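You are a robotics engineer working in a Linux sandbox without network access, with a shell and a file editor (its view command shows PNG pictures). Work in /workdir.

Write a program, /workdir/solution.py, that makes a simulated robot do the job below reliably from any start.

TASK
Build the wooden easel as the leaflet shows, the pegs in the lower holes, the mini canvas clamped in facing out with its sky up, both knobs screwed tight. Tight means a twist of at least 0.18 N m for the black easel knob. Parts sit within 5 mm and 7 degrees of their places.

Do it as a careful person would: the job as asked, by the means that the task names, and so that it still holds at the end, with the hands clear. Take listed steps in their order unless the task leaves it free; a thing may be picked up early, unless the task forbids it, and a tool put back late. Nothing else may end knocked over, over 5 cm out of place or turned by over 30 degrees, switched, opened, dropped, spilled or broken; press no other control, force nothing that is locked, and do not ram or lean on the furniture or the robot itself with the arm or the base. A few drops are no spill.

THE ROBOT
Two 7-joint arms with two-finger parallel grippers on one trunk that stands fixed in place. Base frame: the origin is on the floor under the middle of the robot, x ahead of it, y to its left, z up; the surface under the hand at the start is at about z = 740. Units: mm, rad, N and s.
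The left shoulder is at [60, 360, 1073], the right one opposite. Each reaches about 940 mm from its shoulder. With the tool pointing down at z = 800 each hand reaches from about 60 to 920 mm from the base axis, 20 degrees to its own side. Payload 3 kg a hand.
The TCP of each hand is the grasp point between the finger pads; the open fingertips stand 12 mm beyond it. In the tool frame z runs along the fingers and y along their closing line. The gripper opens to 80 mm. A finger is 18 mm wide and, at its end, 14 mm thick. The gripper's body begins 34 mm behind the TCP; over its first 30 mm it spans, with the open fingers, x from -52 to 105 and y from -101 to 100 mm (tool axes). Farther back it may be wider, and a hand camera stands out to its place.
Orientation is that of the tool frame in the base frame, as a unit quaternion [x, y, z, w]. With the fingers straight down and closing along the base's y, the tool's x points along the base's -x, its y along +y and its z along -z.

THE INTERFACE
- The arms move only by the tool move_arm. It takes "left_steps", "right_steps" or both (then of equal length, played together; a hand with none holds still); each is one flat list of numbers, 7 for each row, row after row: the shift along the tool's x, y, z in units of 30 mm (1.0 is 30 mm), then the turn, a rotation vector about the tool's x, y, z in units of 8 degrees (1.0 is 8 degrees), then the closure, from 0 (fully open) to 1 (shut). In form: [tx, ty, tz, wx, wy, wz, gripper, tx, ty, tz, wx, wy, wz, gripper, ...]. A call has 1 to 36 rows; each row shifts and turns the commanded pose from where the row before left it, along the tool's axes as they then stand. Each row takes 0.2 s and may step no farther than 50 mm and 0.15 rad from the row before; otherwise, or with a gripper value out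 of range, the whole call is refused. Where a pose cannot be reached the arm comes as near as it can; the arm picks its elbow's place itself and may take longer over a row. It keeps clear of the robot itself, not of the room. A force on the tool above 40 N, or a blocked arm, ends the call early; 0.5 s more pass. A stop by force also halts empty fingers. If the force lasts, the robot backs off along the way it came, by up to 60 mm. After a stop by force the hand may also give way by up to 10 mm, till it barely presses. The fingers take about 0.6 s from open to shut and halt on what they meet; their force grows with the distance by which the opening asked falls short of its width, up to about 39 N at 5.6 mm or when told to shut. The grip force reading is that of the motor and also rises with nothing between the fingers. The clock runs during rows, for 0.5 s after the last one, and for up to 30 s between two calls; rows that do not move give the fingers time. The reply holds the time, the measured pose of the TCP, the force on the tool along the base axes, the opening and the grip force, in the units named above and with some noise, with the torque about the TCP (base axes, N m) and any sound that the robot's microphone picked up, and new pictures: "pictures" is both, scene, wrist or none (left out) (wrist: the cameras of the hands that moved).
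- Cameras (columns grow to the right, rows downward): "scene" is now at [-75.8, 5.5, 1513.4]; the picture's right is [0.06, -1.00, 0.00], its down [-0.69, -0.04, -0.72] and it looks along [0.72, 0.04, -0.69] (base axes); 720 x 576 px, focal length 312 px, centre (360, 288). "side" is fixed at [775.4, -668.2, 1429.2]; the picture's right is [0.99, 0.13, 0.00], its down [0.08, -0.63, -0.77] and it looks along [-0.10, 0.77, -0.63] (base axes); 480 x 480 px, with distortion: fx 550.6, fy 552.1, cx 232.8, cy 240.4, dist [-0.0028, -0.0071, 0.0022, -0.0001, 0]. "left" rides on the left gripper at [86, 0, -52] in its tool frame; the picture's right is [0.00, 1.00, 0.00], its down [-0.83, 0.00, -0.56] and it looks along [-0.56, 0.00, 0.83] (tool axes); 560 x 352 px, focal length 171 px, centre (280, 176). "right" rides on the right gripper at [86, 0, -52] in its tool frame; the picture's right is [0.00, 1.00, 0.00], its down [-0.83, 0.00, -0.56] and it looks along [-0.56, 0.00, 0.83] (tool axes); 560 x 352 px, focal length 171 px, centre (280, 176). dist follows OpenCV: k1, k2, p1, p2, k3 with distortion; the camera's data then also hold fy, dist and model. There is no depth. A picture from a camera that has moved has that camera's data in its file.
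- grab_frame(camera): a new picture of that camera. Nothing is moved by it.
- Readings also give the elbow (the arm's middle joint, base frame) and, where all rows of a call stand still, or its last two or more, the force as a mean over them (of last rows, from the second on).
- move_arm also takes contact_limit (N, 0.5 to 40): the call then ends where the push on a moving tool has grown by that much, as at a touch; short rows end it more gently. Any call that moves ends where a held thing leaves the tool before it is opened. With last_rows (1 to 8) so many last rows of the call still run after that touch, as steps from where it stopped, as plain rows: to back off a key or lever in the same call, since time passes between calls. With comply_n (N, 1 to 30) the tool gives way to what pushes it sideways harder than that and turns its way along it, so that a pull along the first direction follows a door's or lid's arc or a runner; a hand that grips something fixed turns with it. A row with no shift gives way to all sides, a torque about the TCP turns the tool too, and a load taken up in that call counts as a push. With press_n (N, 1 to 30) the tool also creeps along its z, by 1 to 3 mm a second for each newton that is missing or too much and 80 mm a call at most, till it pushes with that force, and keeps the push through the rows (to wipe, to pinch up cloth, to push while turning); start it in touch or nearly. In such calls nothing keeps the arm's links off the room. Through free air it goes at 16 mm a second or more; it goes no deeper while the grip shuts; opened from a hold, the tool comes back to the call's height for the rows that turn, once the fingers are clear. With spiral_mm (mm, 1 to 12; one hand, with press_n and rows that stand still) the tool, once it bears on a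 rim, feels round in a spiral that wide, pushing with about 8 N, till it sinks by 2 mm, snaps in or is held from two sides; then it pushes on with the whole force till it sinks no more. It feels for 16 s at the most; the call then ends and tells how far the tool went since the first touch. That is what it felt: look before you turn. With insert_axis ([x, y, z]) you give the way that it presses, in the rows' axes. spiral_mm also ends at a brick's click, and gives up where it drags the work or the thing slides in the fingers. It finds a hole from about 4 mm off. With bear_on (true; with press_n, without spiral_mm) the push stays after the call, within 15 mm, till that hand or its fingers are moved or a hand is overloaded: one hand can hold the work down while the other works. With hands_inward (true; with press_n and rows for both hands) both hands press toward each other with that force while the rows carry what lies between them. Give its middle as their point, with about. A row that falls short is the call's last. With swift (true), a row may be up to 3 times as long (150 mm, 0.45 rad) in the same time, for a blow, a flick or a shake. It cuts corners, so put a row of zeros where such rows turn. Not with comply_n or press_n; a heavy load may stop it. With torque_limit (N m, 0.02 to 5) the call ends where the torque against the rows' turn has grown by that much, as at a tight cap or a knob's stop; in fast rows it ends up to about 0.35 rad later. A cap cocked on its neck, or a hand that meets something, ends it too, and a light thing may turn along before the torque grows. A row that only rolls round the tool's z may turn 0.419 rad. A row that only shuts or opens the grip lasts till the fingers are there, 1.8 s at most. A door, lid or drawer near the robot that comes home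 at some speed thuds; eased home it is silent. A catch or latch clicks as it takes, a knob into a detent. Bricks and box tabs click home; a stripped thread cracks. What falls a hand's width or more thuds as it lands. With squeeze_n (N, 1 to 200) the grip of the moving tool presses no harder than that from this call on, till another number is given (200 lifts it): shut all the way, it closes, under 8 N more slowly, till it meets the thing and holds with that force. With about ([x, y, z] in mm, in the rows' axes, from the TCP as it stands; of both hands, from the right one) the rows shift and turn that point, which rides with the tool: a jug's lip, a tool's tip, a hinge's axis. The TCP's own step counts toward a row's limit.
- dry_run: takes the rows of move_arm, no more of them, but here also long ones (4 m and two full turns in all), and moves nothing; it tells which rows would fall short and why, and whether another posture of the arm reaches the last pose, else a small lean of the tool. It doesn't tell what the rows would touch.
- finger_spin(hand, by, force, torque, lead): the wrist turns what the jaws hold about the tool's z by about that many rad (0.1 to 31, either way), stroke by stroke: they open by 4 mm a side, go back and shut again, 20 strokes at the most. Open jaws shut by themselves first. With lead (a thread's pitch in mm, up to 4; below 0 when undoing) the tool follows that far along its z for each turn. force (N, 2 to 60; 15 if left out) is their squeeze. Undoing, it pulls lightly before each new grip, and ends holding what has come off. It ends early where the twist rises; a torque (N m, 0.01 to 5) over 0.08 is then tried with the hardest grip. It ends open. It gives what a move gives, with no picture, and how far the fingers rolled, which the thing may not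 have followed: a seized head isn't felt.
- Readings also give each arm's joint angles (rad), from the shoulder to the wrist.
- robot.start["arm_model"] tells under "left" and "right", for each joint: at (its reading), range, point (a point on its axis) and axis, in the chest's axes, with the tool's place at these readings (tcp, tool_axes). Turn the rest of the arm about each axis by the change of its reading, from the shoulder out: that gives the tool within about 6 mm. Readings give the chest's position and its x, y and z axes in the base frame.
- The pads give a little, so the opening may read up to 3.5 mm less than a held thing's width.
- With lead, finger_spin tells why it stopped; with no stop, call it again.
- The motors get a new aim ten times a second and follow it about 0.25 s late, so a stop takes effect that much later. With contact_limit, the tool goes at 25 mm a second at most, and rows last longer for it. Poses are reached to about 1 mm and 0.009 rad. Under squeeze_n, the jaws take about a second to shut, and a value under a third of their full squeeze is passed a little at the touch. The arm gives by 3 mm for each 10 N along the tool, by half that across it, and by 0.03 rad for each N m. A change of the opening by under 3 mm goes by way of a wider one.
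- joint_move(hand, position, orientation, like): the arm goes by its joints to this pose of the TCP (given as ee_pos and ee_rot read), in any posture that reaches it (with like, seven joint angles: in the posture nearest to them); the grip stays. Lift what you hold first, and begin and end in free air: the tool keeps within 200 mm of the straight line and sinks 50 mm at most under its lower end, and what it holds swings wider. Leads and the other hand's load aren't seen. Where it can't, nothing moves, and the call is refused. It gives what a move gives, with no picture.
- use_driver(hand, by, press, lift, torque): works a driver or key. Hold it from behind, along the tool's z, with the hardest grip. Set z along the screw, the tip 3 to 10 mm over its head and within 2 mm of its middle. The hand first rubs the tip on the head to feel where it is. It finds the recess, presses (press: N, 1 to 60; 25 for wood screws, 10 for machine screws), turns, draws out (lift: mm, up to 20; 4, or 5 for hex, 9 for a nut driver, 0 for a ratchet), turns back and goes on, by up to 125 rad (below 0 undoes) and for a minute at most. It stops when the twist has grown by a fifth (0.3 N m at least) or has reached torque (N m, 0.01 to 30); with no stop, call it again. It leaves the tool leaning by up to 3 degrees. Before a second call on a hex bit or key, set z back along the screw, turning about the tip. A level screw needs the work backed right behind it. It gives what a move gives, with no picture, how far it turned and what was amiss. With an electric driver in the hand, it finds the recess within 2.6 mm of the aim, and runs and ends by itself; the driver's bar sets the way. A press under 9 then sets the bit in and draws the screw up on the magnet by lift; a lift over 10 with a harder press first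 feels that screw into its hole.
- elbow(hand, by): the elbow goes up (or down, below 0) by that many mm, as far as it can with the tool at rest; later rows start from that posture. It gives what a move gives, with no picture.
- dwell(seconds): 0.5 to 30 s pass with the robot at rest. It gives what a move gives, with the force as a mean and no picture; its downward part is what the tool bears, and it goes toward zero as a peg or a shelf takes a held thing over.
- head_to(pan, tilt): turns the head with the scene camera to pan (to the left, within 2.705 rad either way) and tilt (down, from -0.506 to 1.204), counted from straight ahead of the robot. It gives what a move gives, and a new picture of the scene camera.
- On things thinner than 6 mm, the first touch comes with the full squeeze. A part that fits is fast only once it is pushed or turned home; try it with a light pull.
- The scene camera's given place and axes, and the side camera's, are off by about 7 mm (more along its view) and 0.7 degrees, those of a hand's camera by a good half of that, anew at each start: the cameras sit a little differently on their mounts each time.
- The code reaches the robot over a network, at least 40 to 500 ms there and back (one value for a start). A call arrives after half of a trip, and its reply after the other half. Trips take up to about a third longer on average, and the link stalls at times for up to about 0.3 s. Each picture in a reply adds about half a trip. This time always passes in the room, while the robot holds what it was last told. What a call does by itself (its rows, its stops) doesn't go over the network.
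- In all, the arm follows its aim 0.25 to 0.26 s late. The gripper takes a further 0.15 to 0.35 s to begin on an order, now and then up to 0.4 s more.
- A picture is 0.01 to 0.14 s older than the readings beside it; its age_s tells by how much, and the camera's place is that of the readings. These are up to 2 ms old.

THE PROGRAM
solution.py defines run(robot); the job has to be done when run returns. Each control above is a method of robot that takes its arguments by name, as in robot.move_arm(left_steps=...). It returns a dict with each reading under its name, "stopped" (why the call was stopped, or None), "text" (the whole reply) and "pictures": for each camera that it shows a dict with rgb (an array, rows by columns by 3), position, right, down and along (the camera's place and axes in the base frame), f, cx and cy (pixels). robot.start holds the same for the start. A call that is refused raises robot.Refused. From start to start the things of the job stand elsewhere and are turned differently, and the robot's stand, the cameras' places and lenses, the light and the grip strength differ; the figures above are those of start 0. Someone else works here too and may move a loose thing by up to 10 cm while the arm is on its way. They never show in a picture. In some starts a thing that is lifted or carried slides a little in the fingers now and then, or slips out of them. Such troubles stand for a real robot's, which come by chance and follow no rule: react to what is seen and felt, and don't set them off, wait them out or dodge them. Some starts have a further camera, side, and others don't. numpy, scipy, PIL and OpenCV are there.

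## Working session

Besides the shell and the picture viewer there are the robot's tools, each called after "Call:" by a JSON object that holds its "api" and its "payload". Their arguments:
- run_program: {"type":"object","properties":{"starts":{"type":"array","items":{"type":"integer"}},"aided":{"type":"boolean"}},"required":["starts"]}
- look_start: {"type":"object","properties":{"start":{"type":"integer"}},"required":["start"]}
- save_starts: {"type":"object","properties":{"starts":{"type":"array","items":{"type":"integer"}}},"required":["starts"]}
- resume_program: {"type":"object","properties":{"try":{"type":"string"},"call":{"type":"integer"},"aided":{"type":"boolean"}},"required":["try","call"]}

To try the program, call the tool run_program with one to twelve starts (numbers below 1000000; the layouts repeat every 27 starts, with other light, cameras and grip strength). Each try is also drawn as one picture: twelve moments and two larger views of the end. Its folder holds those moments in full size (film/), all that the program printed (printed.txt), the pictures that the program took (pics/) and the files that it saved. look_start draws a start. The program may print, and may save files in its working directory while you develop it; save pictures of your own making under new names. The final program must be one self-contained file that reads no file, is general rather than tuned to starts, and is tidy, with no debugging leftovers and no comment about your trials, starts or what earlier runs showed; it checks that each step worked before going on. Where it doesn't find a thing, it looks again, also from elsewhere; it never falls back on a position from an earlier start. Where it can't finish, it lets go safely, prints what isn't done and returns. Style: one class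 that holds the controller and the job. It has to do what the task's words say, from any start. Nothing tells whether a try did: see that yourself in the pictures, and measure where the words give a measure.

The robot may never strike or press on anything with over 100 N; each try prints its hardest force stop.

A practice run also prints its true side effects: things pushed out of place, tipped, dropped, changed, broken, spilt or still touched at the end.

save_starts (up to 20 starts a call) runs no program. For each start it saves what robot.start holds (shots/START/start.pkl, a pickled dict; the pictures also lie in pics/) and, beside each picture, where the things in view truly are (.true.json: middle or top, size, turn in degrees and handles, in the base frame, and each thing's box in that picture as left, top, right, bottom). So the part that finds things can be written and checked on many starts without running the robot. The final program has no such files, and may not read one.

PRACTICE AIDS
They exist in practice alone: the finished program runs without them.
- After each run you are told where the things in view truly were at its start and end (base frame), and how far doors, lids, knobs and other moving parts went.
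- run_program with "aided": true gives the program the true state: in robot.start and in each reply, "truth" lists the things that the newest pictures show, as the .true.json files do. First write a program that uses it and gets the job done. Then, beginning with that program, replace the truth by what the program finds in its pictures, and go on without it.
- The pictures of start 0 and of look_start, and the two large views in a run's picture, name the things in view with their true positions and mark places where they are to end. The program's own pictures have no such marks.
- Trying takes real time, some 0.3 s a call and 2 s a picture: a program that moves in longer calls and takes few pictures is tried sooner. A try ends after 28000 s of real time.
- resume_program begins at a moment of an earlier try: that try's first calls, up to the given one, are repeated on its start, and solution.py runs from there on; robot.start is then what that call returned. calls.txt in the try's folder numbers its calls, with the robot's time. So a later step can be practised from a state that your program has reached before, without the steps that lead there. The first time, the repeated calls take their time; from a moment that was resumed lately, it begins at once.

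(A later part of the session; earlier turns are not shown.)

```bash
cd /workdir; cat src/n_vision.py
```

```text
    # ------------------------------------------------------------ pictures

    def look(self, hand):
        return self.view_of(hand, self.robot.grab_frame(camera=hand)['pictures'][hand])

    def view_of(self, hand, picture):
        axes = Rotation.from_matrix(np.c_[picture['right'], picture['down'], picture['along']])
        view = SimpleNamespace(
            hand=hand, given=pose(picture['position'], axes.as_matrix()), f=picture['f'],
            centre=np.array([picture['cx'], picture['cy']]) - 0.5, image=picture['rgb'].astype(np.float32),
            arms=self.arm_boxes(OTHER[hand])
            + placed(self.tool[hand], grown(PALM[:1] + finger_boxes(self.width[hand]), 1.5)))
        tone = tones(view.image)
        if hand not in self.table_tone:
            spots = lattice([box((520, -600, TABLE), (950, 700, TABLE))], (25, 70, 1))
            found = read(tone, self.project(view, spots[self.in_sight(view, spots, view.arms)]))
            alike = np.linalg.norm(found[:, None, :2] - found[:, :2], axis=2) < 0.05
            self.table_tone[hand] = np.median(found[alike[alike.sum(1).argmax()]], 0)
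        tone -= self.table_tone[hand]
        table = np.hypot(tone[..., 0], tone[..., 1]) < 0.06
        if table.mean() > 0.1:
            tone[..., 2] -= np.median(tone[table, 2])
        view.colours = colour_maps(tone)
        return view

    def camera(self, view):
        return view.given @ self.mounting[view.hand]

    def project(self, view, points):
        local = apply(inverse(self.camera(view)), points)
        return view.centre + view.f * local[:, :2] / np.maximum(local[:, 2:], 1e-3)

    def in_sight(self, view, points, blockers):
        pixels = self.project(view, points)
        seen = ((pixels > 2) & (pixels < np.array(view.image.shape[1::-1]) - 3)).all(1)
        seen[seen] = ~hidden(self.camera(view)[:3, 3], points[seen], blockers)
        return seen

    def cover(self, view, boxes):
        """The pixels that the boxes fill."""
        mask, camera = np.zeros(view.image.shape[:2], np.uint8), self.camera(view)
        for solid in boxes:
            points = lattice([solid], np.maximum(4, solid[1] // 25).astype(int))
            points = points[(points - camera[:3, 3]) @ camera[:3, 2] > 5]
            if len(points):
                cv2.fillConvexPoly(mask, cv2.convexHull(self.project(view, points).round().astype(np.int32)), 1)
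        return mask

    def blockers(self, view, part):
        """What may hide the part in this view."""
        eye = self.camera(view)[:3, 3]
        boxes = view.arms + [solid for other in self.known([part])
                             for solid in placed(other.pose, grown(CORES[other.kind], -0.4))]
        points = apply(part.pose, lattice(SOLIDS[part.kind]))
        rays = np.linspace(eye, points.mean(0), 12)
        spread = np.linalg.norm(points - points.mean(0), axis=1).max() * np.linspace(0, 1, 12)
        near = (point_gaps(rays, boxes).T < spread + np.linalg.norm(rays[1] - eye)).any(1)
        return list(itertools.compress(boxes, near))

    # ------------------------------------------------------------ fitting the parts to the pictures

    def traces(self, views, parts):
        """The points on the parts' edges that each view should show."""
        traces = []
        for view, part in itertools.product(views, parts):
            eye = apply(inverse(part.pose), self.camera(view)[:3, 3])
            distance = point_gaps(eye, SOLIDS[part.kind]).min()
            points, directions = edge_points(part.kind, eye, max(1.2, 2.5 * distance / view.f))
            seen = ~hidden(eye, points, grown(CORES[part.kind], -0.4))
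            seen[seen] = self.in_sight(view, apply(part.pose, points[seen]), self.blockers(view, part))
            if seen.sum() > 3:
                traces.append(SimpleNamespace(view=view, part=part, points=points[seen],
                                              directions=directions[seen]))
        return traces

    def measure(self, traces, freedoms, reach):
        """Edge strengths across the traces, and how far each freedom would move them (pixels)."""
        strengths, effects = [], []
        for trace in traces:
            view, camera = trace.view, self.camera(trace.view)
            points = apply(trace.part.pose, trace.points)
            pixels = self.project(view, points)
            ahead = self.project(view, apply(trace.part.pose, trace.points + trace.directions))
            normals = unit((ahead - pixels + 1e-9)[:, ::-1] * (1, -1))
            offsets, strength = contrast(view.image, pixels, normals, reach)
            depth = (points - camera[:3, 3]) @ camera[:3, 2]
            slope = np.c_[view.f * normals, -((pixels - view.centre) * normals).sum(1)] / depth[:, None]
            slope = slope @ camera[:3, :3].T
            columns = [np.zeros((len(points), 0))]
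            for freedom in freedoms:
                if freedom.hand:
                    sign, frame = -(freedom.hand == view.hand), camera
                else:
                    sign, frame = any(trace.part is part for part in freedom.parts), freedom.frame
                lever = np.cross(points - frame[:3, 3], slope)
                columns.append(sign * np.c_[slope @ frame[:3, :3], lever @ frame[:3, :3]] * freedom.spread)
            strengths.append(strength)
            effects.append(np.hstack(columns))
        return offsets, np.concatenate(strengths), np.concatenate(effects)

    def freedom(self, parts, frame, shifts, degrees, hand=None):
        """Lets the parts, or a hand's camera, move by about so much along and about frame's axes."""
        return SimpleNamespace(parts=parts, frame=frame, hand=hand, used=np.zeros(6),
                               spread=np.r_[shifts, np.radians(degrees)].astype(float))

    def sliding(self, parts, mm, degrees):
        """The freedom of things that stand on the table."""
        middle = (parts[0].pose @ bulk(parts[0].kind)[0])[:3, 3]
        return self.freedom(parts, pose(middle), (mm, mm, 0), (0, 0, degrees))

    def use(self, freedom, amounts):
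        freedom.used += amounts
        step = twist(amounts * freedom.spread)
        if freedom.hand:
            self.mounting[freedom.hand] = self.mounting[freedom.hand] @ step
        for part in freedom.parts:
            part.pose = freedom.frame @ step @ inverse(freedom.frame) @ part.pose

    def scan(self, traces, freedom):
        """Tries a grid over the three weightiest motions of a freedom, and takes the best."""
        offsets, strength, effect = self.measure(traces, [freedom], 10)
        sizes = np.sqrt((effect ** 2).sum(0) / max(1, effect.any(1).sum()))
        axes = [np.zeros(1)] * 6
        for i in np.argsort(-sizes)[:3]:
            half = int(min(7, np.ceil(3 * sizes[i])))
            axes[i] = np.arange(-half, half + 1) * 2.5 / max(half, 1)
        trials = np.array(list(itertools.product(*axes)))
        rows = np.nonzero(effect.any(1))[0]
        rows = rows[::len(rows) // 900 + 1]
        index = np.clip(np.round(2 * (trials @ effect[rows].T - offsets[0])), 0, len(offsets) - 1).astype(int)
        merit = np.sqrt(np.minimum(strength, 0.5))[rows, index].sum(1)
        self.use(freedom, trials[np.argmax(merit * (1 - 0.006 * ((trials + freedom.used) ** 2).sum(1)))])

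    def fit(self, views, freedoms, parts=(), scan=()):
        """Moves the parts and cameras till their edges lie on those in the pictures.

        Freedoms given under scan are first searched coarsely."""
        parts = {id(part): part for group in (parts, *(f.parts for f in freedoms)) for part in group}
        traces = self.traces(views, parts.values())
        if not traces:
            return
        for freedom in scan:
            self.scan(traces, freedom)
        for reach in (2.5, 2, 2, 1.5, 1.5):
            offsets, strength, effect = self.measure(traces, freedoms, reach)
            miss, height = nearest_edge(offsets, strength)
            weight = ramp(height, 0.02, 0.15) / (1 + (3 * miss / reach) ** 2)
            used = np.concatenate([freedom.used for freedom in freedoms])
            amounts = np.linalg.solve(effect.T @ (weight[:, None] * effect) + np.eye(len(used)),
                                      effect.T @ (weight * miss) - used)
            for freedom, amount in zip(freedoms, amounts.reshape(-1, 6)):
                self.use(freedom, amount)

    def share(self, views, part, points, colour, facing=None):
        """The share of these points of the part that show the colour; None if hardly any is seen."""
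        values = []
        for view in views:
            eye = apply(inverse(part.pose), self.camera(view)[:3, 3])
            if facing is None or unit(eye - points.mean(0)) @ facing > 0.2:
                seen = apply(part.pose, points)
                seen = seen[self.in_sight(view, seen, self.blockers(view, part))]
                values += list(read(view.colours[colour], self.project(view, seen)).ravel())
        return np.mean(values) if len(values) >= 8 else None

    def support(self, views, part):
        """How well the views bear out the part at its pose, from 0 to 1: by the share of it that
        shows in the right colour and the share of its edges that are found."""
        colour = COLOUR[part.kind]
        patches = [(lattice([bulk(part.kind)], (7, 3, 7), 2.5), colour)] + PAINTING * (part.kind == 'canvas')
        shares = [share for patch in patches if (share := self.share(views, part, *patch)) is not None]
        traces = self.traces(views, [part])
        if not traces or not shares:
            return 0.0
        miss, height = nearest_edge(*self.measure(traces, [], 2)[:2])
        found = ramp(height, 0.02, 0.1) * ramp(np.abs(miss), 1.3, 0.6)
        alone = 1.0
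        if part.kind in HALOS and part.seat is None:
            alone = ramp(self.share(views, part, HALOS[part.kind], colour) or 0, 0.7, 0.3)
        DEBUG(part, shares + [alone], found)
        return alone * np.mean(shares) * found.sum() / (len(found) + 20)

    # ------------------------------------------------------------ finding the parts

    def overhead(self, view, image, height):
        """An image of the view laid on the grid of the table at a height; -1 where it shows nothing."""
        inward = inverse(self.camera(view))
        plane = np.c_[CELL * inward[:3, :2], apply(inward, (*GRID_CORNER, TABLE + height))]
        lens = np.array([[view.f, 0, view.centre[0]], [0, view.f, view.centre[1]], [0, 0, 1]])
        laid = cv2.warpPerspective(image, lens @ plane, GRID_SIZE, borderValue=-1,
                                   flags=cv2.INTER_NEAREST | cv2.WARP_INVERSE_MAP)
        columns, rows = np.meshgrid(*map(np.arange, GRID_SIZE), sparse=True)
        return np.where(plane[2, 0] * columns + plane[2, 1] * rows + plane[2, 2] > 10, laid, -1)

    def layers(self, views, colour, height, boxes):
        """For each view, how well each cell of the grid fits the colour; -1 where it is hidden."""
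        return np.array([self.overhead(view, np.where(
            self.cover(view, grown(view.arms, 2.5) + boxes), -1, view.colours[colour]), height)
            for view in views], np.float32)

    def map_table(self, views):
        """Finds the table's outline."""
        layers = self.layers(views, 'thing', 1, [])
        bare = ((layers >= 0) & (layers < 0.3)).any(0).astype(np.uint8)
        _, labels, sizes, _ = cv2.connectedComponentsWithStats(cv2.erode(bare, np.ones((5, 5))))
        largest = labels == 1 + np.argmax(sizes[1:, cv2.CC_STAT_AREA])
        outline = cv2.approxPolyDP(cv2.convexHull(cv2.findNonZero(largest.astype(np.uint8))), 2, True)
        self.on_table = cv2.dilate(cv2.fillConvexPoly(0 * bare, outline, 1), np.ones((5, 5)))
        self.outline = GRID_CORNER + CELL * outline[:, 0]

    def map_room(self, views):
        """Puts boxes round whatever else is on the table: where no view sees through to bare table."""
        known = grown(self.solids(self.known()), 5)
        left = self.outline[:, 1].max()
        self.room = [box((0, left, TABLE), (1400, left + 100, 1700))]     # a wall may stand at the table's end
        allowed = cv2.erode(self.on_table, np.ones((11, 11)), borderValue=1)
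        allowed[:, GRID_SIZE[0] // 2:] = 1
        for solid in grown(known, 8):
            cells = (lattice([solid])[:, :2] - GRID_CORNER) / CELL
            cv2.fillConvexPoly(allowed, cv2.convexHull(cells.round().astype(np.int32)), 0)
        for low, high in ((3, 25), (25, 55), (55, 95), (95, 160), (160, 230), (230, 300)):
            layers = self.layers(views, 'thing', low, known + self.room[:1])
            filled = (layers > 0.7).any(0) & ~((layers >= 0) & (layers < 0.3)).any(0) & (allowed > 0)
            filled = cv2.morphologyEx(filled.astype(np.uint8), cv2.MORPH_OPEN, np.ones((5, 5)))
            if low > 50:
                allowed = cv2.erode(filled, np.ones((11, 11)))
            for tile in tiles(filled):
                near, far = GRID_CORNER + CELL * (np.reshape(tile, (2, 2)) - 0.5)
                self.room.append(box((*near, TABLE), (*far, TABLE + high)))

    def guesses(self, views, part, rest):
        """Poses in which the part may be lying in this way."""
        boxes = [solid for solid in grown(self.solids(self.known([part])), 1.5)
                 if lattice([solid])[:, 2].max() > TABLE + rest.height - 6]
        layers = self.layers(views, rest.colour or COLOUR[part.kind], rest.height, boxes)
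        seen = layers >= 0
        evidence = ((layers * seen).sum(0) / (seen.sum(0) + 0.15 * len(views) ** 0.5)) ** 2 * self.on_table
        places = rectangles(evidence.astype(np.float32), rest.length / CELL, rest.width / CELL,
                            3 if rest.length > 60 else 7)
        return [shift(*(GRID_CORNER + CELL * np.array([column, row])), TABLE) @ turn(Z, angle) @ frame
                for column, row, angle in places for frame in rest.frames]

    def hints(self, part):
        """The stand is likely to be under the canvas, and the block under the knobs."""
        if part.kind == 'stand':
            return [canvas.pose @ shift(z=TABLE - canvas.pose[2, 3]) for canvas in self.loose('canvas')]
        knobs = [knob.pose[:2, 3] for knob in self.loose('knob')] * (part.kind == 'block')
        return [shift(*a, TABLE) @ turn(Z, np.degrees(np.arctan2(*(b - a)[::-1]))) @ shift(-20)
                for a, b in itertools.permutations(knobs, 2)]

    def best_of(self, views, part, poses, mm=2.5, degrees=1.5):
        """Fits the part from each of the poses and keeps the one that the views bear out best."""
        others = self.solids(self.known(self.group(part)))
        best = FOUND, None
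        for T in poses:
            if clearance(T, [bulk(part.kind)], others)[0] > -mm - 2:
                self.place(part, T)
                freedom = self.sliding(self.group(part), mm, degrees)
                self.fit(views, [freedom], scan=[freedom])
                merit = self.support(views, part)
                if merit > best[0]:
                    best = merit, part.pose
        self.place(part, best[1])
        return best[0] if part.pose is not None else 0

    def search(self, views, part):
        self.place(part, None)
        poses = [T for rest in RESTS[part.kind] for T in self.guesses(views, part, rest)]
        return self.best_of(views, part, self.hints(part) + poses)

    def calibrate(self, views, scan=0):
        """Finds how the cameras sit on the hands, together with the places of the known parts."""
        cameras = [self.freedom([], None, (4, 4, 6), (0.5, 0.5, 0.5), hand) for hand in HANDS]
        places = [self.sliding(self.group(part), 3, 2) for part in self.known() if part.seat is None]
        if places:
            self.fit(views, cameras + places, scan=(cameras + places) * scan)

    def recognise(self, views):
        """Checks the parts that are known, and searches for the others."""
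        first = not self.known()
        if self.outline is None:
            self.map_table(views)
        if first:
            self.search(views, self.base)
            self.calibrate(views, 2)
            self.search(views, self.base)
            self.calibrate(views)
        for part in self.known():
            if part.seat is None:
                self.best_of(views, part, [part.pose])
        for part in self.parts:
            if part.pose is None and part.seat is None:
                self.search(views, part)
        if first:
            self.calibrate(views)
        self.map_room(views)

    def survey(self):
        """Looks over the whole table with both hands, each time from somewhat different places."""
        views = []
        nudge = 25 * self.surveys ** 0.5 * apply(turn(Z, 137 * self.surveys), X)
        self.surveys += 1
        self.rest('right')
        for hand in HANDS:
            self.opening[hand] = 80.0
            for x, y, height, bearing, tilt in STATIONS[hand]:
                station = shift(x, y, TABLE + height) @ turn(Z, bearing) @ DOWN @ turn(Y, tilt) @ shift(-86, 0, 52)
                for by in (nudge, nudge + 90 * OUTWARD[hand] * Y, (-40, 0, 100)):
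                    goal = moved(station, by)
                    roomy = clearance(goal, self.body(hand), self.obstacles(hand))[0] > 20
                    path = roomy and self.route(hand, goal)
                    if path:
                        if not self.drive(hand, path):
                            raise RuntimeError('the %s hand was stopped while looking round' % hand)
                        views.append(self.look(hand))
                        break
            self.rest(hand)
        self.recognise(views)
```

```bash
cd /workdir; cat src/s_job.py
```

```text
    # ------------------------------------------------------------ taking, carrying and letting go

    def confirm(self, hand, part, spread=0):
        """Looks at a loose part and takes up its exact place; spread widens the search (mm)."""
        starts = [moved(part.pose, spread * np.array([x, y, 0])) for x, y in FEELING[:7 if spread else 1]]
        if not self.best_of([self.look(hand)], part, starts, 2.5, 3 if spread else 1.5):
            raise RuntimeError('the %s is not where it was' % part.kind)

    def take(self, plan):
        part, hand, grip = plan.part, plan.hand, plan.grip
        self.opening[hand], part.pose = grip.opening, part.pose @ plan.spin
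        self.travel(hand, part.pose @ grip.pose @ HOVER, [part.pose @ grip.pose])
        self.confirm(hand, part)
        part.home, at = part.pose, part.pose @ grip.pose
        if grip.mode == 'press':
            self.line(hand, moved(at, 8 * Z))
            if self.line(hand, moved(at, -6 * Z), step=1.5, contact_limit=2):
                raise RuntimeError('the fingers do not feel the %s' % part.kind)
            self.line(hand, moved(self.aim[hand], -5.5 * Z))
        else:
            self.line(hand, at @ shift(z=-32))
            if not self.line(hand, at, step=4, contact_limit=4):
                raise RuntimeError('the hand meets something on its way to the %s' % part.kind)
            self.settle(hand, at)
            self.fingers(hand, 0, squeeze_n=8 if grip.mode == 'soft' else 200)
            if abs(self.width[hand] - grip.width) > (3 if grip.mode == 'firm' else 9):
                self.fingers(hand, grip.opening)
                raise RuntimeError('the fingers did not close on the %s' % part.kind)
        self.in_tool[hand] = inverse(self.aim[hand]) @ part.pose
        if grip.mode == 'firm':     # the pads centre the part and square it up
            off = inverse(self.tool[hand]) @ at
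            self.in_tool[hand] = twist(np.r_[off[:3, 3] * (1, 0, 1), rotvec(off[:3, :3]) * Y]) @ inverse(grip.pose)
        self.held[hand], self.grip[hand] = part, grip
        if grip.lift and not self.line(hand, moved(self.aim[hand], grip.lift * Z), step=8):
            raise RuntimeError('the %s does not lift' % part.kind)

    def holding(self, hand, T):
        """The tool's pose with the held part at T."""
        return T @ inverse(self.in_tool[hand])

    def offset(self, hand, frame):
        return (inverse(frame) @ self.held[hand].pose)[:3, 3]

    def carry(self, hand, poses, then=()):
        tools = [self.holding(hand, T) for T in (*poses, *then)]
        if self.grip[hand].lift:
            self.travel(hand, tools[0], tools[1:])
        if len(poses) > 1 and not self.drive(hand, through([self.aim[hand], *tools[1:len(poses)]], 8, 4)):
            raise RuntimeError('the %s was stopped on its way' % self.held[hand].kind)

    def bring(self, hand, T):
        self.line(hand, self.holding(hand, T), step=10)
        self.settle(hand, self.holding(hand, T), 0.4)

    def push(self, hand, frame, height, force, step=1.0):
        """Moves the held part along the frame's z to a height, or till it is stopped. Tells how far it got."""
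        goal = moved(self.aim[hand], (height - self.offset(hand, frame)[2]) * frame[:3, 2])
        self.line(hand, goal, step, contact_limit=force)
        return self.offset(hand, frame)[2]

    def let_go(self, hand, back=45):
        grip, self.held[hand] = self.grip[hand], None
        if grip.mode == 'press':
            self.line(hand, moved(self.aim[hand], 15 * Z), step=5)
        else:
            self.fingers(hand, grip.opening, squeeze_n=200)
        self.line(hand, self.aim[hand] @ shift(z=-20), step=5)
        self.line(hand, self.aim[hand] @ shift(z=20 - back))

    def set_down(self, hand, T):
        """Lowers the held part on to the table at T, lets go and looks whether it stays there."""
        part, level = self.held[hand], pose(T[:3, 3])
        if self.grip[hand].lift:
            self.bring(hand, moved(T, 8 * Z))
            height = self.push(hand, level, -6, 1.5 if part.kind == 'peg' else 3)
            if height > 6.5:
                raise RuntimeError('the %s does not reach the table' % part.kind)
        self.let_go(hand, 45 if self.grip[hand].lift else 70)
        self.place(part, T)
        self.confirm(hand, part, 0 if self.grip[hand].lift else 12)

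    def relocate(self, plan):
        self.take(plan)
        self.carry(plan.hand, plan.way.poses[:-1], plan.way.poses[-1:])
        self.set_down(plan.hand, plan.way.poses[-1])
        self.rest(plan.hand)

    # ------------------------------------------------------------ making room

    def on_free_table(self, part, poses, gap, more=()):
        """The gap between the part and other things at each pose; 0 where it is too small or off the table."""
        poses = np.array(poses)
        gaps = clearance(poses, self.shape(part), self.surroundings(part) + list(more), 60 if part.kind == 'peg' else 32)
        corners = lattice(SOLIDS[part.kind]) @ poses[:, :3, :3].transpose(0, 2, 1) + poses[:, None, :3, 3]
        return np.where((gaps >= gap) & (self.inside_table(corners).min(1) > 5), gaps, 0)

    def level_way(self, part, goal, angle, lift, cost):
        """The way that takes the part level over the table, turning by the angle; None if it is not free."""
        middle = (part.pose @ bulk(part.kind)[0])[:3, 3]
        travel = (goal @ bulk(part.kind)[0])[:3, 3] - middle
        poses = [pose(middle + t * travel + lift * Z) @ turn(Z, t * angle) @ pose(-middle) @ part.pose
                 for t in np.linspace(0, 1, 9)]
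        gaps = clearance(through(poses, 10, 4), self.shape(part), self.surroundings(part), 10)
        at_start = clearance(poses[0], self.shape(part), self.surroundings(part), 10)[0]
        if gaps.min() < min(8, at_start - 0.5):
            return None
        return SimpleNamespace(poses=poses + [moved(poses[-1], -lift * Z)], cost=cost)

    def grip_cost(self, part, poses):
        """For each of the part's poses, the cost of the best plain grip with either hand."""
        grips = [grip for grip in GRIPS[part.kind] if grip.fits and grip.cost == 0]
        costs = [self.ease(hand, part, np.array(poses) @ turn(Z, angle), grips)
                 for hand in HANDS for angle in SPINS.get(part.kind, [0])[::4]]
        return np.min(costs, (0, 2))

    def later_plans(self, part, T):
        """Plans that take the part from T to each of its open seats, when the easel has got that far."""
        future = self.future()
        others = [other for other in self.known([part, self.base])
                  if other.seat is None and clearance(other.pose, SOLIDS[other.kind], future)[0] > 0]
        base, twin = copy.copy(self.base), copy.copy(part)
        base.pose, twin.pose = self.site, T
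        for count, step in enumerate(STEPS):
            if step.kind == part.kind and not self.is_done(step):
                trial = self.imagine(placed(self.site, built(count)))
                trial.base, trial.parts = base, [base, twin, *others]
                yield trial.plan_step(step, [twin])

    def spots(self, part, keep_out):
        """Ways to free places on the table from which the part can be taken easily."""
        centre, half = bulk(part.kind)
        middle, length = (part.pose @ centre)[:3, 3], (part.pose @ centre)[:3, half.argmax()]
        level = turn(Z, -np.degrees(np.arctan2(length[1], length[0]))) @ pose(-middle) @ part.pose
        level = moved(level, (TABLE - apply(level, lattice(SOLIDS[part.kind]))[:, 2].min()) * Z)
        poses = np.array([shift(x, y) @ turn(Z, angle) @ level
                          for x in range(540, 801, 30) for y in range(-560, 661, 20)
                          for angle in ([0] if part.kind in SPINS else [0, 90, 180, 270])])
        gaps = self.on_free_table(part, poses, 20, keep_out)
        middles = (poses @ centre)[:, :3, 3]
        away = np.linalg.norm(middles - self.site[:3, 3], axis=1)
        costs = ((-0.08 if part.kind == 'upright' else 0.03) * away - gaps
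                 + 0.5 * np.maximum(60 - self.inside_table(middles), 0) + 0.1 * np.maximum(middles[:, 0] - 680, 0))
        best = np.array([i for i in np.argsort(costs) if gaps[i]][:150], int)
        if len(best):
            costs[best] += self.imagine(self.future()).grip_cost(part, poses[best])
        ways, tried = [], []
        for i in best[np.argsort(costs[best])]:
            if len(tried) == 16 or len(ways) >= 4 * len(SPINS.get(part.kind, [0])[::3]) or costs[i] == np.inf:
                break
            if all(max(apart(poses[i], T)) > 35 + 4 * len(tried) for T in tried):
                tried.append(poses[i])
                if part.kind == 'canvas' or all(self.later_plans(part, poses[i])):
                    turned = [poses[i] @ turn(Z, angle) for angle in SPINS.get(part.kind, [0])[::3]]
                    ways += [SimpleNamespace(poses=[moved(T, 45 * Z), T], cost=costs[i]) for T in turned]
        return ways

    def draw_near(self, part):
        """Slides a part that the fingers cannot get at to where they can."""
        ways = []
        for distance, angle in itertools.product((30, 60, 100, 150, 200), ROUND):
            goal = moved(part.pose, apply(turn(Z, angle), distance * X))
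            if self.on_free_table(part, [goal], 15)[0]:
                ways.append(self.level_way(part, goal, 0, 0, 0.1 * distance))
        ways = [way for way in ways if way]
        if ways:
            costs = self.grip_cost(part, [way.poses[-1] for way in ways])
            ways = [SimpleNamespace(poses=way.poses, cost=way.cost + cost)
                    for way, cost in zip(ways, costs) if cost < np.inf]
        plan = self.choose(part, DRAGS.get(part.kind), ways)
        if plan is None:
            raise RuntimeError('no hand gets at the %s' % part.kind)
        self.relocate(plan)

    def put_aside(self, part, keep_out):
        """Moves the part to a free place. Tells whether a hand could get at it."""
        plan = self.choose(part, GRIPS[part.kind], self.spots(part, keep_out))
        if plan:
            self.relocate(plan)
        return bool(plan)

    def future(self):
        """The room that the easel will take."""
        return placed(self.site, SOLIDS['base'] + built(3))

    def corridor(self):
        """The room that the base needs on its way to the site, and the hands around it there."""
        stations = np.linspace(self.base.pose[:3, 3], self.site[:3, 3], 4)
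        sweep = [box((-r, -s, 0), (r, s, 60), pose(at)) for at in stations for r, s in ((145, 85), (85, 145), (120, 120))]
        return sweep * int(apart(self.base.pose, self.site)[0] > 40) + [box((-150, -140, 0), (150, 110, 300), self.site)]

    def choose_site(self):
        """A place near the robot where both hands can work on the easel, its front to the robot."""
        others = [part for part in self.known(self.group(self.base)) if part.kind not in ('upright', 'peg')]
        sites = np.array([shift(x, y, TABLE) @ turn(Z, -90) for x in range(610, 681, 10) for y in range(-60, 101, 10)])
        gaps = clearance(sites, SOLIDS['base'], self.room + self.solids(others), 25)
        margins = np.array([self.inside_table(apply(T, lattice(SOLIDS['base']))).min() for T in sites])
        costs = 0.5 * sites[:, 0, 3] + 0.4 * np.abs(sites[:, 1, 3] + 10) - gaps + 1000 * ((gaps < 10) | (margins < 6))
        self.site = sites[np.argmin(costs)]

    def clear_site(self):
        self.choose_site()
        for _ in range(8):
            corridor = self.corridor()
            in_way = [part for kind in ('upright', 'peg') for part in self.loose(kind)
                      if clearance(part.pose, SOLIDS[part.kind], corridor)[0] < 0]
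            if not any(self.put_aside(part, corridor) for part in in_way):
                stuck = [part for part in in_way if part.kind == 'upright']
                if not stuck:
                    return
                self.draw_near(stuck[0])

    def set_base(self):
        """Brings the base to the site, if need be in several moves."""
        base = self.base
        for _ in range(6):
            self.clear_site()
            distance, angle = apart(base.pose, self.site)
            if distance < 12 and angle < 3:
                self.site = base.pose
                return
            angle = (heading(self.site) - heading(base.pose) + 180) % 360 - 180
            angles = [angle] + [angle - np.copysign(360, angle)] * int(abs(angle) > 120)
            ways = {'carry': [], 'drag': []}
            for whole, share, turned in itertools.product(angles, (1, 0.75, 0.5, 0.3), (1, 0.7, 0.4, 0)):
                goal = moved(base.pose, share * (self.site - base.pose)[:3, 3]) @ turn(Z, turned * whole)
                cost = (1 - share) * distance + (1 - turned) * abs(whole) + 80 * (share * turned < 1)
                if self.on_free_table(base, [goal], 8)[0]:
                    lifted = (self.level_way(base, goal, turned * whole, lift, cost + lift) for lift in (12, 35, 65))
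                    ways['carry'].append(next(filter(None, lifted), None))
                    ways['drag'].append(self.level_way(base, goal, turned * whole, 0, cost))
            plan = (self.choose(base, GRIPS['base'], list(filter(None, ways['carry'])))
                    or self.choose(base, DRAGS['base'], list(filter(None, ways['drag']))))
            if plan is None:
                break
            self.relocate(plan)
        raise RuntimeError('the base cannot be brought near')

    def gather_pegs(self):
        """Brings forward the pegs that could not be reached past the erected easel."""
        for peg in self.loose('peg'):
            costs = [plan.grip.cost if plan else np.inf for plan in self.later_plans(peg, peg.pose)]
            if max(costs) > 30 and not self.put_aside(peg, self.corridor()) and max(costs) == np.inf:
                self.reach_past_canvas(peg)

    def reach_past_canvas(self, peg):
        """Stands the canvas on the table for a while, to get at a peg that is behind it."""
        canvas = self.loose('canvas')[0]
        home = canvas.pose
        shoulder = self.arm['right' if peg.pose[1, 3] < 0 else 'left'].points[1]
        reach = [box((-70, -70, 0), (70, 70, 200), pose(at * (1, 1, 0) + TABLE * Z))
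                 for at in np.linspace(peg.pose[:3, 3], shoulder, 12)[:4]]
        if not self.put_aside(canvas, reach + grown(self.future(), 10)):
            raise RuntimeError('no hand gets at a peg')
        moved_peg = self.put_aside(peg, self.corridor() + grown(placed(home, SOLIDS['canvas']), 30))
        plan = self.choose(canvas, GRIPS['canvas'], [SimpleNamespace(poses=[moved(home, 45 * Z), home], cost=0)])
        if plan:
            self.relocate(plan)
        if not moved_peg:
            raise RuntimeError('no hand gets at a peg')

    # ------------------------------------------------------------ fitting the parts

    def rail(self):
        return self.base.pose @ RAIL

    def uprights(self):
        return [part for part in self.group(self.base) if part.kind == 'upright']

    def is_done(self, step):
        return any(part.seat is not None and part.step is step for part in self.parts)

    def plan_step(self, step, parts):
        seat = self.rail() @ step.seat
        above = shift(0, step.aside, step.top + 16)
        ways = [SimpleNamespace(poses=[seat @ above @ turn(Z, angle), seat @ turn(Z, angle)], cost=0, turn=angle)
                for angle in step.turns]
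        grips = [grip for grip in GRIPS[step.kind] if grip.fits]
        return next(filter(None, (self.choose(part, grips, ways) for part in parts)), None)

    def inspect(self, hand, *more):
        """Looks how the easel stands, and fits the further freedoms from the same picture."""
        view, group = self.look(hand), self.group(self.base)
        easel = self.sliding(group, 1.5, 0.7)
        leans = [self.freedom([part], part.pose @ shift(z=SOCKET / 2), (0, 0, 0), (0.5, 0.5, 0))
                 for part in self.uprights()]
        camera = self.freedom([], None, (0.5, 0.5, 0.5), (0.1, 0.1, 0.1), hand)
        self.fit([view], [easel, camera, *leans, *more], scan=[easel, *more])
        for part in group[1:]:
            part.seat = inverse(self.rail()) @ part.pose
        if max(self.support([view], part) for part in group) < FOUND:
            self.place(self.base, None)
            raise RuntimeError('the easel is not where it was')
        return view

    def opening_for(self, step):
        """The step's seat, set off by as much as the uprights lean where the part meets them."""
        rail, x = self.rail(), step.seat[0, 3]
        if step.kind == 'upright':
            return rail @ step.seat
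        height = apply(step.seat, step.gate * Z)[2]
        tops = np.array(sorted(apply(part.seat, (SOCKET + height) * Z).tolist() for part in self.uprights()))
        share = 0.5 + x / 120
        off = (1 - share) * tops[0] + share * tops[1] - (x, 0, height)
        across = tops[1] - tops[0]
        return rail @ shift(*off[:2]) @ turn(Z, np.degrees(np.arctan2(across[1], across[0])) * (x == 0)) @ step.seat

    def thread(self, hand, step, angle):
        """Feels for the opening and pushes the held part home. Tells whether it got there."""
        mouth, seat = self.opening_for(step), self.rail() @ step.seat
        gate = step.gate
        if step.kind == 'knob':     # its way is short, so the stud's tip is felt first
            self.bring(hand, mouth @ shift(4.5, 0, step.top + 5) @ turn(Z, angle))
            gate += self.push(hand, mouth, step.gate - 2, 2) - step.top
            self.push(hand, mouth, step.top + 5, 8, 4)
        for x, y in step.feel * np.array(FEELING):
            self.bring(hand, mouth @ shift(x, y, step.top + 4) @ turn(Z, angle))
            if self.push(hand, mouth, gate - 3, 3, 1 if step.top - gate < 10 else 2) < gate:
                break
            self.push(hand, mouth, step.top + 4, 8, 4)
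        else:
            return False
        if step.kind == 'knob':
            return self.screw(hand)
        if gate > 60:       # the uprights guide it from here
            self.line(hand, self.holding(hand, seat @ shift(z=8)), step=5, contact_limit=step.force)
        for force in (1, 1.6, 2.4):
            if self.push(hand, seat, -5, force * step.force, 1.5) < 3.5:
                return True
            self.push(hand, seat, self.offset(hand, seat)[2] + 2, 8)
        return False

    def plug(self, hand, step, angle):
        """Sets an upright into its socket: one corner first, then straightened against two walls."""
        socket = self.rail() @ step.seat @ shift(z=SOCKET) @ turn(Z, angle)
        toward = np.sign(apply(self.in_tool[hand], [X, Y])[:, 2] - self.in_tool[hand][2, 3] + 1e-3)
        side = -toward * (1, 1) if abs(self.in_tool[hand][2, 0]) > 0.5 else -toward

        def corner_at(inward, height, lean, **options):
            T = socket @ pose((*side * inward, height)) @ turn((-side[1], side[0], 0), lean) @ pose((*-8 * side, 0))
            self.line(hand, self.holding(hand, T), **options)
            return apply(inverse(socket) @ self.held[hand].pose, (*8 * side, 0))

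        corner_at(4.5, 4, 12)
        corner = corner_at(4.5, -5, 12, step=2, contact_limit=2)
        corner_at(10, corner[2] - 0.5, 12, step=2)
        corner = corner_at(10, corner[2] - 6, 12, step=2, contact_limit=3)
        corner_at(corner[:2] * side, corner[2] - 1.5, 0, step=3, degrees=2)
        return corner_at(8.3, -SOCKET - 7, 0, step=3, contact_limit=step.force)[2] < 4 - SOCKET

    def screw(self, hand):
        """Turns the knob down its stud till it is tight."""
        part, self.held[hand] = self.held[hand], None
        self.place(part, None)
        for _ in range(4):
            reply = self.note(self.robot.finger_spin(hand=hand, by=16, force=15, torque=0.25, lead=1.0))
            self.aim[hand] = self.tool[hand]
            if 'torque asked for' in (reply['stopped'] or ''):
                return True
        raise RuntimeError('the knob does not come tight')

    def fit_part(self, step):
        """One step of the leaflet: fetches a part, fits it and looks whether it sits."""
        if self.is_done(step):
            return
        for _ in range(3):
            parts = self.loose(step.kind)
            if not parts:
                raise RuntimeError('the %s is not to be seen' % step.kind)
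            plan = self.plan_step(step, parts)
            if plan:
                break
            if step.kind in DRAGS or not self.put_aside(parts[0], self.corridor()):
                self.draw_near(parts[0])
        else:
            raise RuntimeError('the %s cannot be brought to its place' % step.kind)
        part, hand = plan.part, plan.hand
        self.take(plan)
        self.carry(hand, plan.way.poses[:1], plan.way.poses[1:])
        for _ in range(3):
            self.inspect(hand, self.freedom([part], self.tool[hand], (1.2, 0.1, 1.2), (0.2, 1, 0.2)))
            self.in_tool[hand] = inverse(self.tool[hand]) @ part.pose
            if (self.plug if step.kind == 'upright' else self.thread)(hand, step, plan.way.turn):
                break
            self.push(hand, self.rail() @ step.seat, step.top + 10, 15, 4)
            self.bring(hand, plan.way.poses[0])
        else:
            raise RuntimeError('the %s does not go in' % step.kind)
        self.let_go(hand)
        part.seat, part.step = step.seat, step
        self.place(self.base, self.base.pose)
        self.check_seat(hand, part)
        self.rest(hand)

    def check_seat(self, hand, part):
        view = self.inspect(hand, self.freedom([part], part.pose, (0.3, 0.3, 2), (0.3, 0.3, 0.3)))
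        if self.support([view], part) < FOUND or apart(part.seat, part.step.seat)[0] > 4.5:
            part.seat = part.pose = None
            raise RuntimeError('the %s does not sit in its place' % part.kind)

    # ------------------------------------------------------------ the job

    def find_parts(self):
        if not self.surveys:
            self.survey()
        missing = [part.kind for part in self.parts if part.pose is None and part.kind not in FIXTURES]
        if missing:
            raise RuntimeError('not to be seen: ' + ', '.join(missing))

    def clear_hands(self):
        """Puts back what a hand still holds, and takes the arms out of the way."""
        for hand in sorted(HANDS, key=lambda hand: self.tool[hand][0, 3], reverse=True):
            self.aim[hand] = self.tool[hand]
            part = self.held[hand]
            if part and self.grip[hand].lift:
                self.carry(hand, [moved(part.home, 45 * Z)], [part.home])
                self.set_down(hand, part.home)
            elif part:
                self.let_go(hand)
            elif clearance(self.tool[hand], self.body(hand), self.obstacles(hand) + TABLETOP)[0] < 15:
                self.line(hand, self.aim[hand] @ HOVER, step=5, contact_limit=8)
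            self.rest(hand)

    def attempt(self, action, *arguments):
        try:
            action(*arguments)
        except (RuntimeError, self.robot.Refused) as trouble:
            print('Trouble:', trouble)
            return False
        return True

    def run(self):
        tasks = [('finding the parts', self.find_parts), ('setting up the base', self.set_base),
                 ('gathering the pegs', self.gather_pegs)]
        tasks += [('fitting the ' + step.kind, self.fit_part, step) for step in STEPS]
        for i, (_, *task) in enumerate(tasks):
            for _ in range(5):
                if self.attempt(*task):
                    break
                any(self.attempt(self.clear_hands) for _ in range(3))
                self.attempt(self.survey)
            else:
                print('Not done:', ', '.join(task[0] for task in tasks[i:]))
                return
        print('The easel is built.')


def run(robot):
    Easel(robot).run()
```

```bash
cd /workdir; cat dev.py x_log.py load.py b.sh t_plan.py allplan.sh t_dbg.py fake.py
```

```text
import pickle
np.set_printoptions(precision=1,suppress=True,linewidth=170)
KIND={'easel base':'base','easel upright':'upright','brush trough':'trough','canvas ledge':'ledge','dark canvas clamp':'clamp','crown rail':'crown','ledge peg':'peg','black easel knob':'knob','mini canvas':'canvas','fittings block':'block','slotted canvas block':'stand'}
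VERBOSE=False
def DEBUG(part,shares,found):
    if VERBOSE: print('      ',part.kind,part.pose[:3,3],'%.0f'%heading(part.pose),np.round(100*np.array(shares)),'%.2f %d'%(found.mean(),len(found)))
def truepose(t):
    k=KIND[t['name']]; T=pose(t['centre'])@turn(Z,t['yaw'])
    if k=='upright' and t['tilt']>45: return T@turn(Y,-90)@shift(0,0,-130)
    T[2,3]=t['foot_top_z'][0]; return T
def world(truth):
    return [SimpleNamespace(kind=KIND[t['name']],pose=truepose(t),seat=None) for t in truth if t['name'] in KIND]
def err(p,T):
    if p.pose is None: return 'NONE'
    c=[t for t in T if t.kind==p.kind]
    if not c: return '?'
    t=min(c,key=lambda t:apart(t.pose,p.pose)[0]); c=(0,0,130) if p.kind=='upright' else (0,0,0)
    d=apply(p.pose,c)-apply(t.pose,c); a=apart(t.pose,p.pose)[1]
    return '%.1f,%.1f'%tuple(d[:2])+('z%.0f'%d[2] if abs(d[2])>1 else '')+('' if p.kind in('peg','knob') else '/%.1f'%(min(a,180-a) if p.kind in('crown','stand') else a))

import time,traceback
LOG=open('log.txt','w'); EV=[]
def log(*a): print(*a,file=LOG,flush=True)
def f1(v): return ','.join('%.1f'%x for x in v)
def six(T): return f1(T[:3,3])+'|'+f1(np.degrees(rotvec(T[:3,:3])))
class Dev(Easel):
    truth=(); calls=0; pics=0
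    def note(s,reply):
        s.calls+=1; r=super().note(reply)
        st=reply.get('stopped'); heard=[l for l in reply.get('text','').split('\n') if 'heard' in l.lower()]
        if (st and 'push' not in st and 'touch' not in st and 'contact' not in st) or heard: log('   ! c%d'%s.calls,st,heard)
        return r
    def look(s,hand):
        o=s.robot.grab_frame(camera=hand); s.calls+=1; s.pics+=1; s.truth=o.get('truth') or (); p=o['pictures'][hand]
        v=s.view_of(hand,p); v.n=s.pics; s.seen={(t['name'],tuple(t['centre'])):t for t in s.truth}|getattr(s,'seen',{})
        d=dict(p); d['rgb']=cv2.imencode('.png',p['rgb'])[1]
        st={k:x for k,x in s.__dict__.items() if k not in('robot','reply','seen','on_table')}
        pickle.dump((hand,d,st),open('view%03d.pkl'%s.pics,'wb')); s.last=v
        return v
    def terr(s,p):
        if p.pose is None: return 'NONE'
        c=[t for t in s.truth if KIND.get(t['name'])==p.kind]
        if not c: return '?'
        pts=apply(p.pose,[lattice(SOLIDS[p.kind]).min(0),lattice(SOLIDS[p.kind]).max(0)]).mean(0)
        t=min(c,key=lambda t:np.linalg.norm(pts-t['centre'])); return 'e'+f1(pts-t['centre'])+(' y%.1f t%.0f/%s'%((heading(p.pose)-t['yaw']+90)%180-90,np.degrees(np.arccos(p.pose[2,2])),t['tilt']) if p.kind not in SPINS else ' t%s'%t['tilt'])
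    def recognise(s,views):
        t=time.process_time(); super().recognise(views); T=world(s.seen.values())
        log('survey c%d t%.0f cpu%.0f views%d room%d'%(s.calls,s.reply['t'],time.process_time()-t,len(views),len(s.room)),*[six(s.mounting[h]) for h in HANDS])
        log('  ',' '.join('%s %.2f %s'%(p.kind[:3],s.support(views,p) if p.pose is not None else 0,err(p,T)) for p in s.parts if p.seat is None))
    def survey(s): s.seen={}; super().survey()
    def best_of(s,*a,**k): s.merit=super().best_of(*a,**k); return s.merit
    def confirm(s,hand,part,spread=0):
        was=part.pose
        try: super().confirm(hand,part,spread)
        finally: log('  confirm v%d %s m%.2f moved %s %s'%(s.pics,part.kind,s.merit,f1(apart(was,part.pose)) if part.pose is not None else '-',s.terr(part)))
    def take(s,plan):
        g=plan.grip; e=plan.way.poses[-1]@bulk(plan.part.kind)[0]
        log('TAKE c%d t%.0f %s %s %s%d'%(s.calls,s.reply['t'],plan.part.kind,plan.hand,g.mode,g.cost),'' if hasattr(plan.way,'turn') else '>%d,%d,%d'%(*e[:2,3],heading(e)))
        super().take(plan); log('  held w%.1f f%.0f'%(s.width[plan.hand],s.reply[plan.hand+'_finger_force']),six(s.in_tool[plan.hand]@g.pose))
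    def inspect(s,hand,*more):
        b=s.base.pose; ps=[p for f in more for p in f.parts]; was=[p.pose for p in ps]; m=s.mounting[hand]
        try: return super().inspect(hand,*more)
        finally:
            if s.base.pose is not None: log('  inspect v%d base m%.2f d%s %s'%(s.pics,s.support([s.last],s.base),f1(apart(b,s.base.pose)),s.terr(s.base)),*['%s m%.2f d%s %s'%(p.kind,s.support([s.last],p),f1((inverse(w)@p.pose)[:3,3]),s.terr(p)) for p,w in zip(ps,was)],'lean',*[f1(apply(u.seat,(0,0,236))[:2]-u.step.seat[:2,3]) for u in s.uprights()],'cam',f1((inverse(m)@s.mounting[hand])[:3,3]))
    def push(s,hand,frame,height,force,step=1.0):
        a=s.offset(hand,frame); r=super().push(hand,frame,height,force,step)
        if height<a[2]: log('    push %s>%.0f: %s F%s'%(f1(a),height,f1(s.offset(hand,frame)),f1(s.reply[hand+'_ft_force'])))
        return r
    def plug(s,hand,step,angle):
        r=super().plug(hand,step,angle); log('    plug',r,f1(s.offset(hand,s.rail()@step.seat))); return r
    def attempt(s,action,*a):
        try: action(*a)
        except (RuntimeError,s.robot.Refused) as e:
            log('TROUBLE c%d'%s.calls,e,'@','>'.join(f.name for f in traceback.extract_tb(e.__traceback__)[1:])); print('Trouble:',e)
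            pickle.dump({k:x for k,x in s.__dict__.items() if k not in('robot','last')},open('trouble%d.pkl'%s.calls,'wb')); return False
        return True
def run(robot):
    s=Dev(robot); s.run(); log('END t%.0f cpu%.0f'%(s.reply['t'],time.process_time()),sum(p.seat is not None for p in s.parts))
import sys,glob,time
exec(''.join(open(f).read() for f in sorted(glob.glob('/workdir/src/*.py'))+['/workdir/dev.py','/workdir/fake.py']))
def survey_set(d):
    st=pickle.load(open(d+'/start.pkl','rb')); s=Easel(SimpleNamespace(start=st)); views=[]; truth={}
    for h in HANDS:
        o=OTHER[h]; s.tool[o]=shift(430,430*OUTWARD[o],1070)@DOWN; s.joints[o]=solve(s.arm[o],s.tool[o],[0,0,0,2.2,0,1,0])[0][0]
        for i in range(6):
            v=pickle.load(open(f'{d}/{h}{i}.pkl','rb')); s.tool[h]=v['tool']; views.append(s.view_of(h,v))
            truth.update({(t['name'],tuple(t['centre'])):t for t in v['truth']})
    return s,views,world(truth.values())
def overlay(s,view,parts=None,k=1):
    im=cv2.resize(view.image[...,::-1].astype(np.uint8),None,fx=k,fy=k,interpolation=cv2.INTER_CUBIC)
    for t in s.traces([view],parts or s.known()):
        for u in s.project(view,apply(t.part.pose,t.points)): cv2.circle(im,tuple(np.round((u+.5)*k-.5).astype(int).tolist()),0,(0,255,0),-1)
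    return im
COL=dict(base=(90,170,220),upright=(60,120,200),trough=(160,140,20),ledge=(40,140,230),clamp=(30,50,110),crown=(80,150,150),peg=(0,0,255),knob=(0,0,0),canvas=(200,60,200),block=(140,200,220),stand=(120,200,120))
def draw(parts,title,k=0.36,extra=(),outline=None):
    im=np.full((int(680*k),int(1600*k),3),255,np.uint8)
    px=lambda p:np.c_[(900-p[:,1])*k,(1120-p[:,0])*k].astype(np.int32)
    def bx(M,h,c,fill=False):
        pts=cv2.convexHull(px(lattice([(M,h)])))
        cv2.fillConvexPoly(im,pts,c) if fill else cv2.polylines(im,[pts],True,c,1)
    for M,h in sorted(extra,key=lambda b:b[1][2]): bx(M,h,(int(max(0,235-1.5*h[2])),)*3,True)
    if outline is not None: cv2.polylines(im,[px(outline)],True,(255,0,0))
    for p in parts:
        if p.pose is not None:
            for M,h in placed(p.pose,SOLIDS[p.kind]): bx(M,h,COL[p.kind])
    cv2.putText(im,title,(4,14),0,0.5,(0,0,255)); cv2.rectangle(im,(0,0),im.shape[1::-1],(0,0,0)); return im
def sheet(ims,cols=3,out='v/a.png'):
    ims=list(ims)
    while len(ims)%cols: ims.append(ims[0]*0)
    cv2.imwrite(out,np.vstack([np.hstack(ims[i:i+cols]) for i in range(0,len(ims),cols)]))
cat src/*.py dev.py "$@" > solution.py
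exec(open('load.py').read())
from truth import things
import traceback
class Sim(Easel):
    def __init__(s,L):
        super().__init__(Fake(L)); s.L=L; s.T=world(things(L)); s.log=[]
        if not any(t.kind=='stand' for t in s.T):
            c=[t for t in s.T if t.kind=='canvas'][0]; s.T.append(SimpleNamespace(kind='stand',pose=moved(c.pose,-12*Z)))
    def survey(s):
        if s.surveys: raise SystemError
        s.surveys=1; T=list(s.T)
        for p in s.parts:
            i=[t.kind for t in T].index(p.kind); p.pose=T.pop(i).pose
            if p.kind in('peg','knob'): p.pose[:3,:3]=np.eye(3)
        src={9:36,12:39,14:41,17:44,22:49,23:50,1:55,2:56,7:61}.get(s.L,61)
        s.room,s.outline=pickle.load(open('v/room%d.pkl'%src,'rb'))
        s.room=[b for b in s.room if point_gaps(lattice(s.solids(s.parts),(3,3,2)),[b]).min()>12]
        s.rest('right'); s.rest('left')
    def confirm(s,*a): pass
    def inspect(s,*a): pass
    def check_seat(s,*a): pass
    def screw(s,hand): s.held[hand]=None; return True
    def fingers(s,hand,opening,**k):
        s.robot.block=s.want if opening==0 else 0; super().fingers(hand,opening,**k)
    def line(s,hand,goal,step=20,degrees=5,**k):
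        return super().line(hand,goal,step,degrees,**k) and k.get('contact_limit')!=2
    def push(s,hand,frame,height,force,step=1): 
        s.line(hand,moved(s.aim[hand],(max(height,0)-s.offset(hand,frame)[2])*frame[:3,2]),10); return s.offset(hand,frame)[2]-(1.0 if force==3 else 0)+6*(force==2)
    def take(s,plan):
        s.want=plan.grip.width; g=plan.grip; e=plan.way.poses[-1]@bulk(plan.part.kind)[0]
        s.log.append('%s%s%s%d'%(plan.part.kind[:3],plan.hand[0].upper(),'' if g.mode=='firm' else g.mode[0],g.cost)+('' if hasattr(plan.way,'turn') else '>%d,%d,%d'%(*e[:2,3],heading(e)) ))
        super().take(plan)
    def attempt(s,action,*a): action(*a); return True
if __name__=='__main__':
  for L in map(int,sys.argv[1:]):
    t=time.time(); s=Sim(L); out='ok'
    try: 
        import io,contextlib
        with contextlib.redirect_stdout(io.StringIO()): s.run()
    except RuntimeError as e:
        out='FAIL %s @%s'%(e,'>'.join(f.name for f in traceback.extract_tb(e.__traceback__)[3:])); pickle.dump(s.__dict__,open('v/fail%d.pkl'%L,'wb'))
    print(L,out,'cpu %.0f t %.0f short %d room %.2f'%(time.time()-t,s.robot.t,s.robot.short,s.robot.least),' '.join(s.log),flush=True)
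export OMP_NUM_THREADS=1 OPENBLAS_NUM_THREADS=1
echo ${@:-$(seq 0 26)} | xargs -n1 -P2 timeout 200 python t_plan.py > v/p0.txt 2>&1; sort -n v/p0.txt | sed 's/ uprL0 uprL0 troL0 pegR0 pegR0 ledL0/ ../; s/ knoR0 knoR0/ ../' | cut -c1-330
import sys
__name__='x'
exec(open('t_plan.py').read())
import __main__; __main__.Fake=Fake
s=Sim.__new__(Sim); s.__dict__=pickle.load(open('v/fail%s.pkl'%sys.argv[1],'rb')); s.base=s.parts[0]
def why(h,p,g,poses,spin=0):
    t=s.imagine(); t.opening[h]=t.width[h]=g.opening; at=p.pose@turn(Z,spin)@g.pose
    ok=t.glide(h,[at@HOVER,at,moved(at,g.lift*Z)],p); print('take',ok,t.joints[h],s.ease(h,p,[p.pose@turn(Z,spin),poses[-1]],[g]).ravel())
    if not ok: return
    t.held[h],t.in_tool[h],t.width[h]=p,inverse(g.pose),g.width; T=[P@g.pose for P in poses]; Q,r=t.postures(h,T[:1]); print(' ends',Q[0][r[0]>0].round(1).tolist()[:4],r.max())
    paths=list(t.candidates(h,T[0])); poses,track,poss=t.follow(h,paths,t.joints[h]); 
    _,on,go=t.follow(h,[through(T,30,7)]*len(paths),track[:,-1]); print(' ',poss*1+go*poss)
    print(' ',[(int(k),int(clearance(poses[k],t.body(h),t.obstacles(h)).min()),int(clearance(poses[k],t.body(h),TABLETOP).min()),int(t.link_gaps(h,np.r_[track[k],on[k]],t.obstacles(h)).min())) for k in np.nonzero(poss&go)[0][:9]])
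import pickle
class Fake:
    """kinematics only"""
    class Refused(Exception): pass
    def __init__(s,L):
        s.start=st=pickle.load(open(f'/workdir/shots/{L}/start.pkl','rb')); e=Easel.__new__(Easel); e.held={}; e.note(st); s.block=0
        chest=pose(st['chest position'],np.array(st['chest axes']).T)
        s.arm={h:arm_from_model(st['arm_model'][h],chest) for h in HANDS}; s.q=dict(e.joints); s.T=dict(e.tool); s.w=dict(e.width); s.t=0; s.least=9; s.short=0
    def reply(s):
        o=dict(t=s.t,stopped=None,text='')
        for h in HANDS:
            o.update({h+'_ee_pos':s.T[h][:3,3].copy(),h+'_ee_rot':Rotation.from_matrix(s.T[h][:3,:3]).as_quat(),h+'_joint angles':s.q[h],h+'_grip_width':s.w[h],h+'_ft_force':[0,0,0],h+'_torque':[0,0,0],h+'_finger_force':0})
        return o
    def move_arm(s,left_steps=None,right_steps=None,**k):
        for h,rows in(('left',left_steps),('right',right_steps)):
            if rows:
                for r in np.reshape(rows,(-1,7)):
                    assert np.linalg.norm(r[:3])*30<=50 and np.radians(np.linalg.norm(r[3:6])*8)<=0.15,r
                    s.T[h]=s.T[h]@twist(np.r_[r[:3]*30,np.radians(r[3:6]*8)]); q,ok=solve(s.arm[h],s.T[h],s.q[h],12); s.q[h]=q[0]; s.w[h]=max(80*(1-r[6]),s.block); s.t+=.2
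                    s.short+=not ok[0]; s.least=min(s.least,joint_room(s.arm[h],q)[0])
        s.t+=.8; return s.reply()
    def joint_move(s,hand,position,orientation,like=None):
        s.T[hand]=pose(position,Rotation.from_quat(orientation).as_matrix()); s.q[hand]=solve(s.arm[hand],s.T[hand],like)[0][0]; s.t+=3; return s.reply()
```

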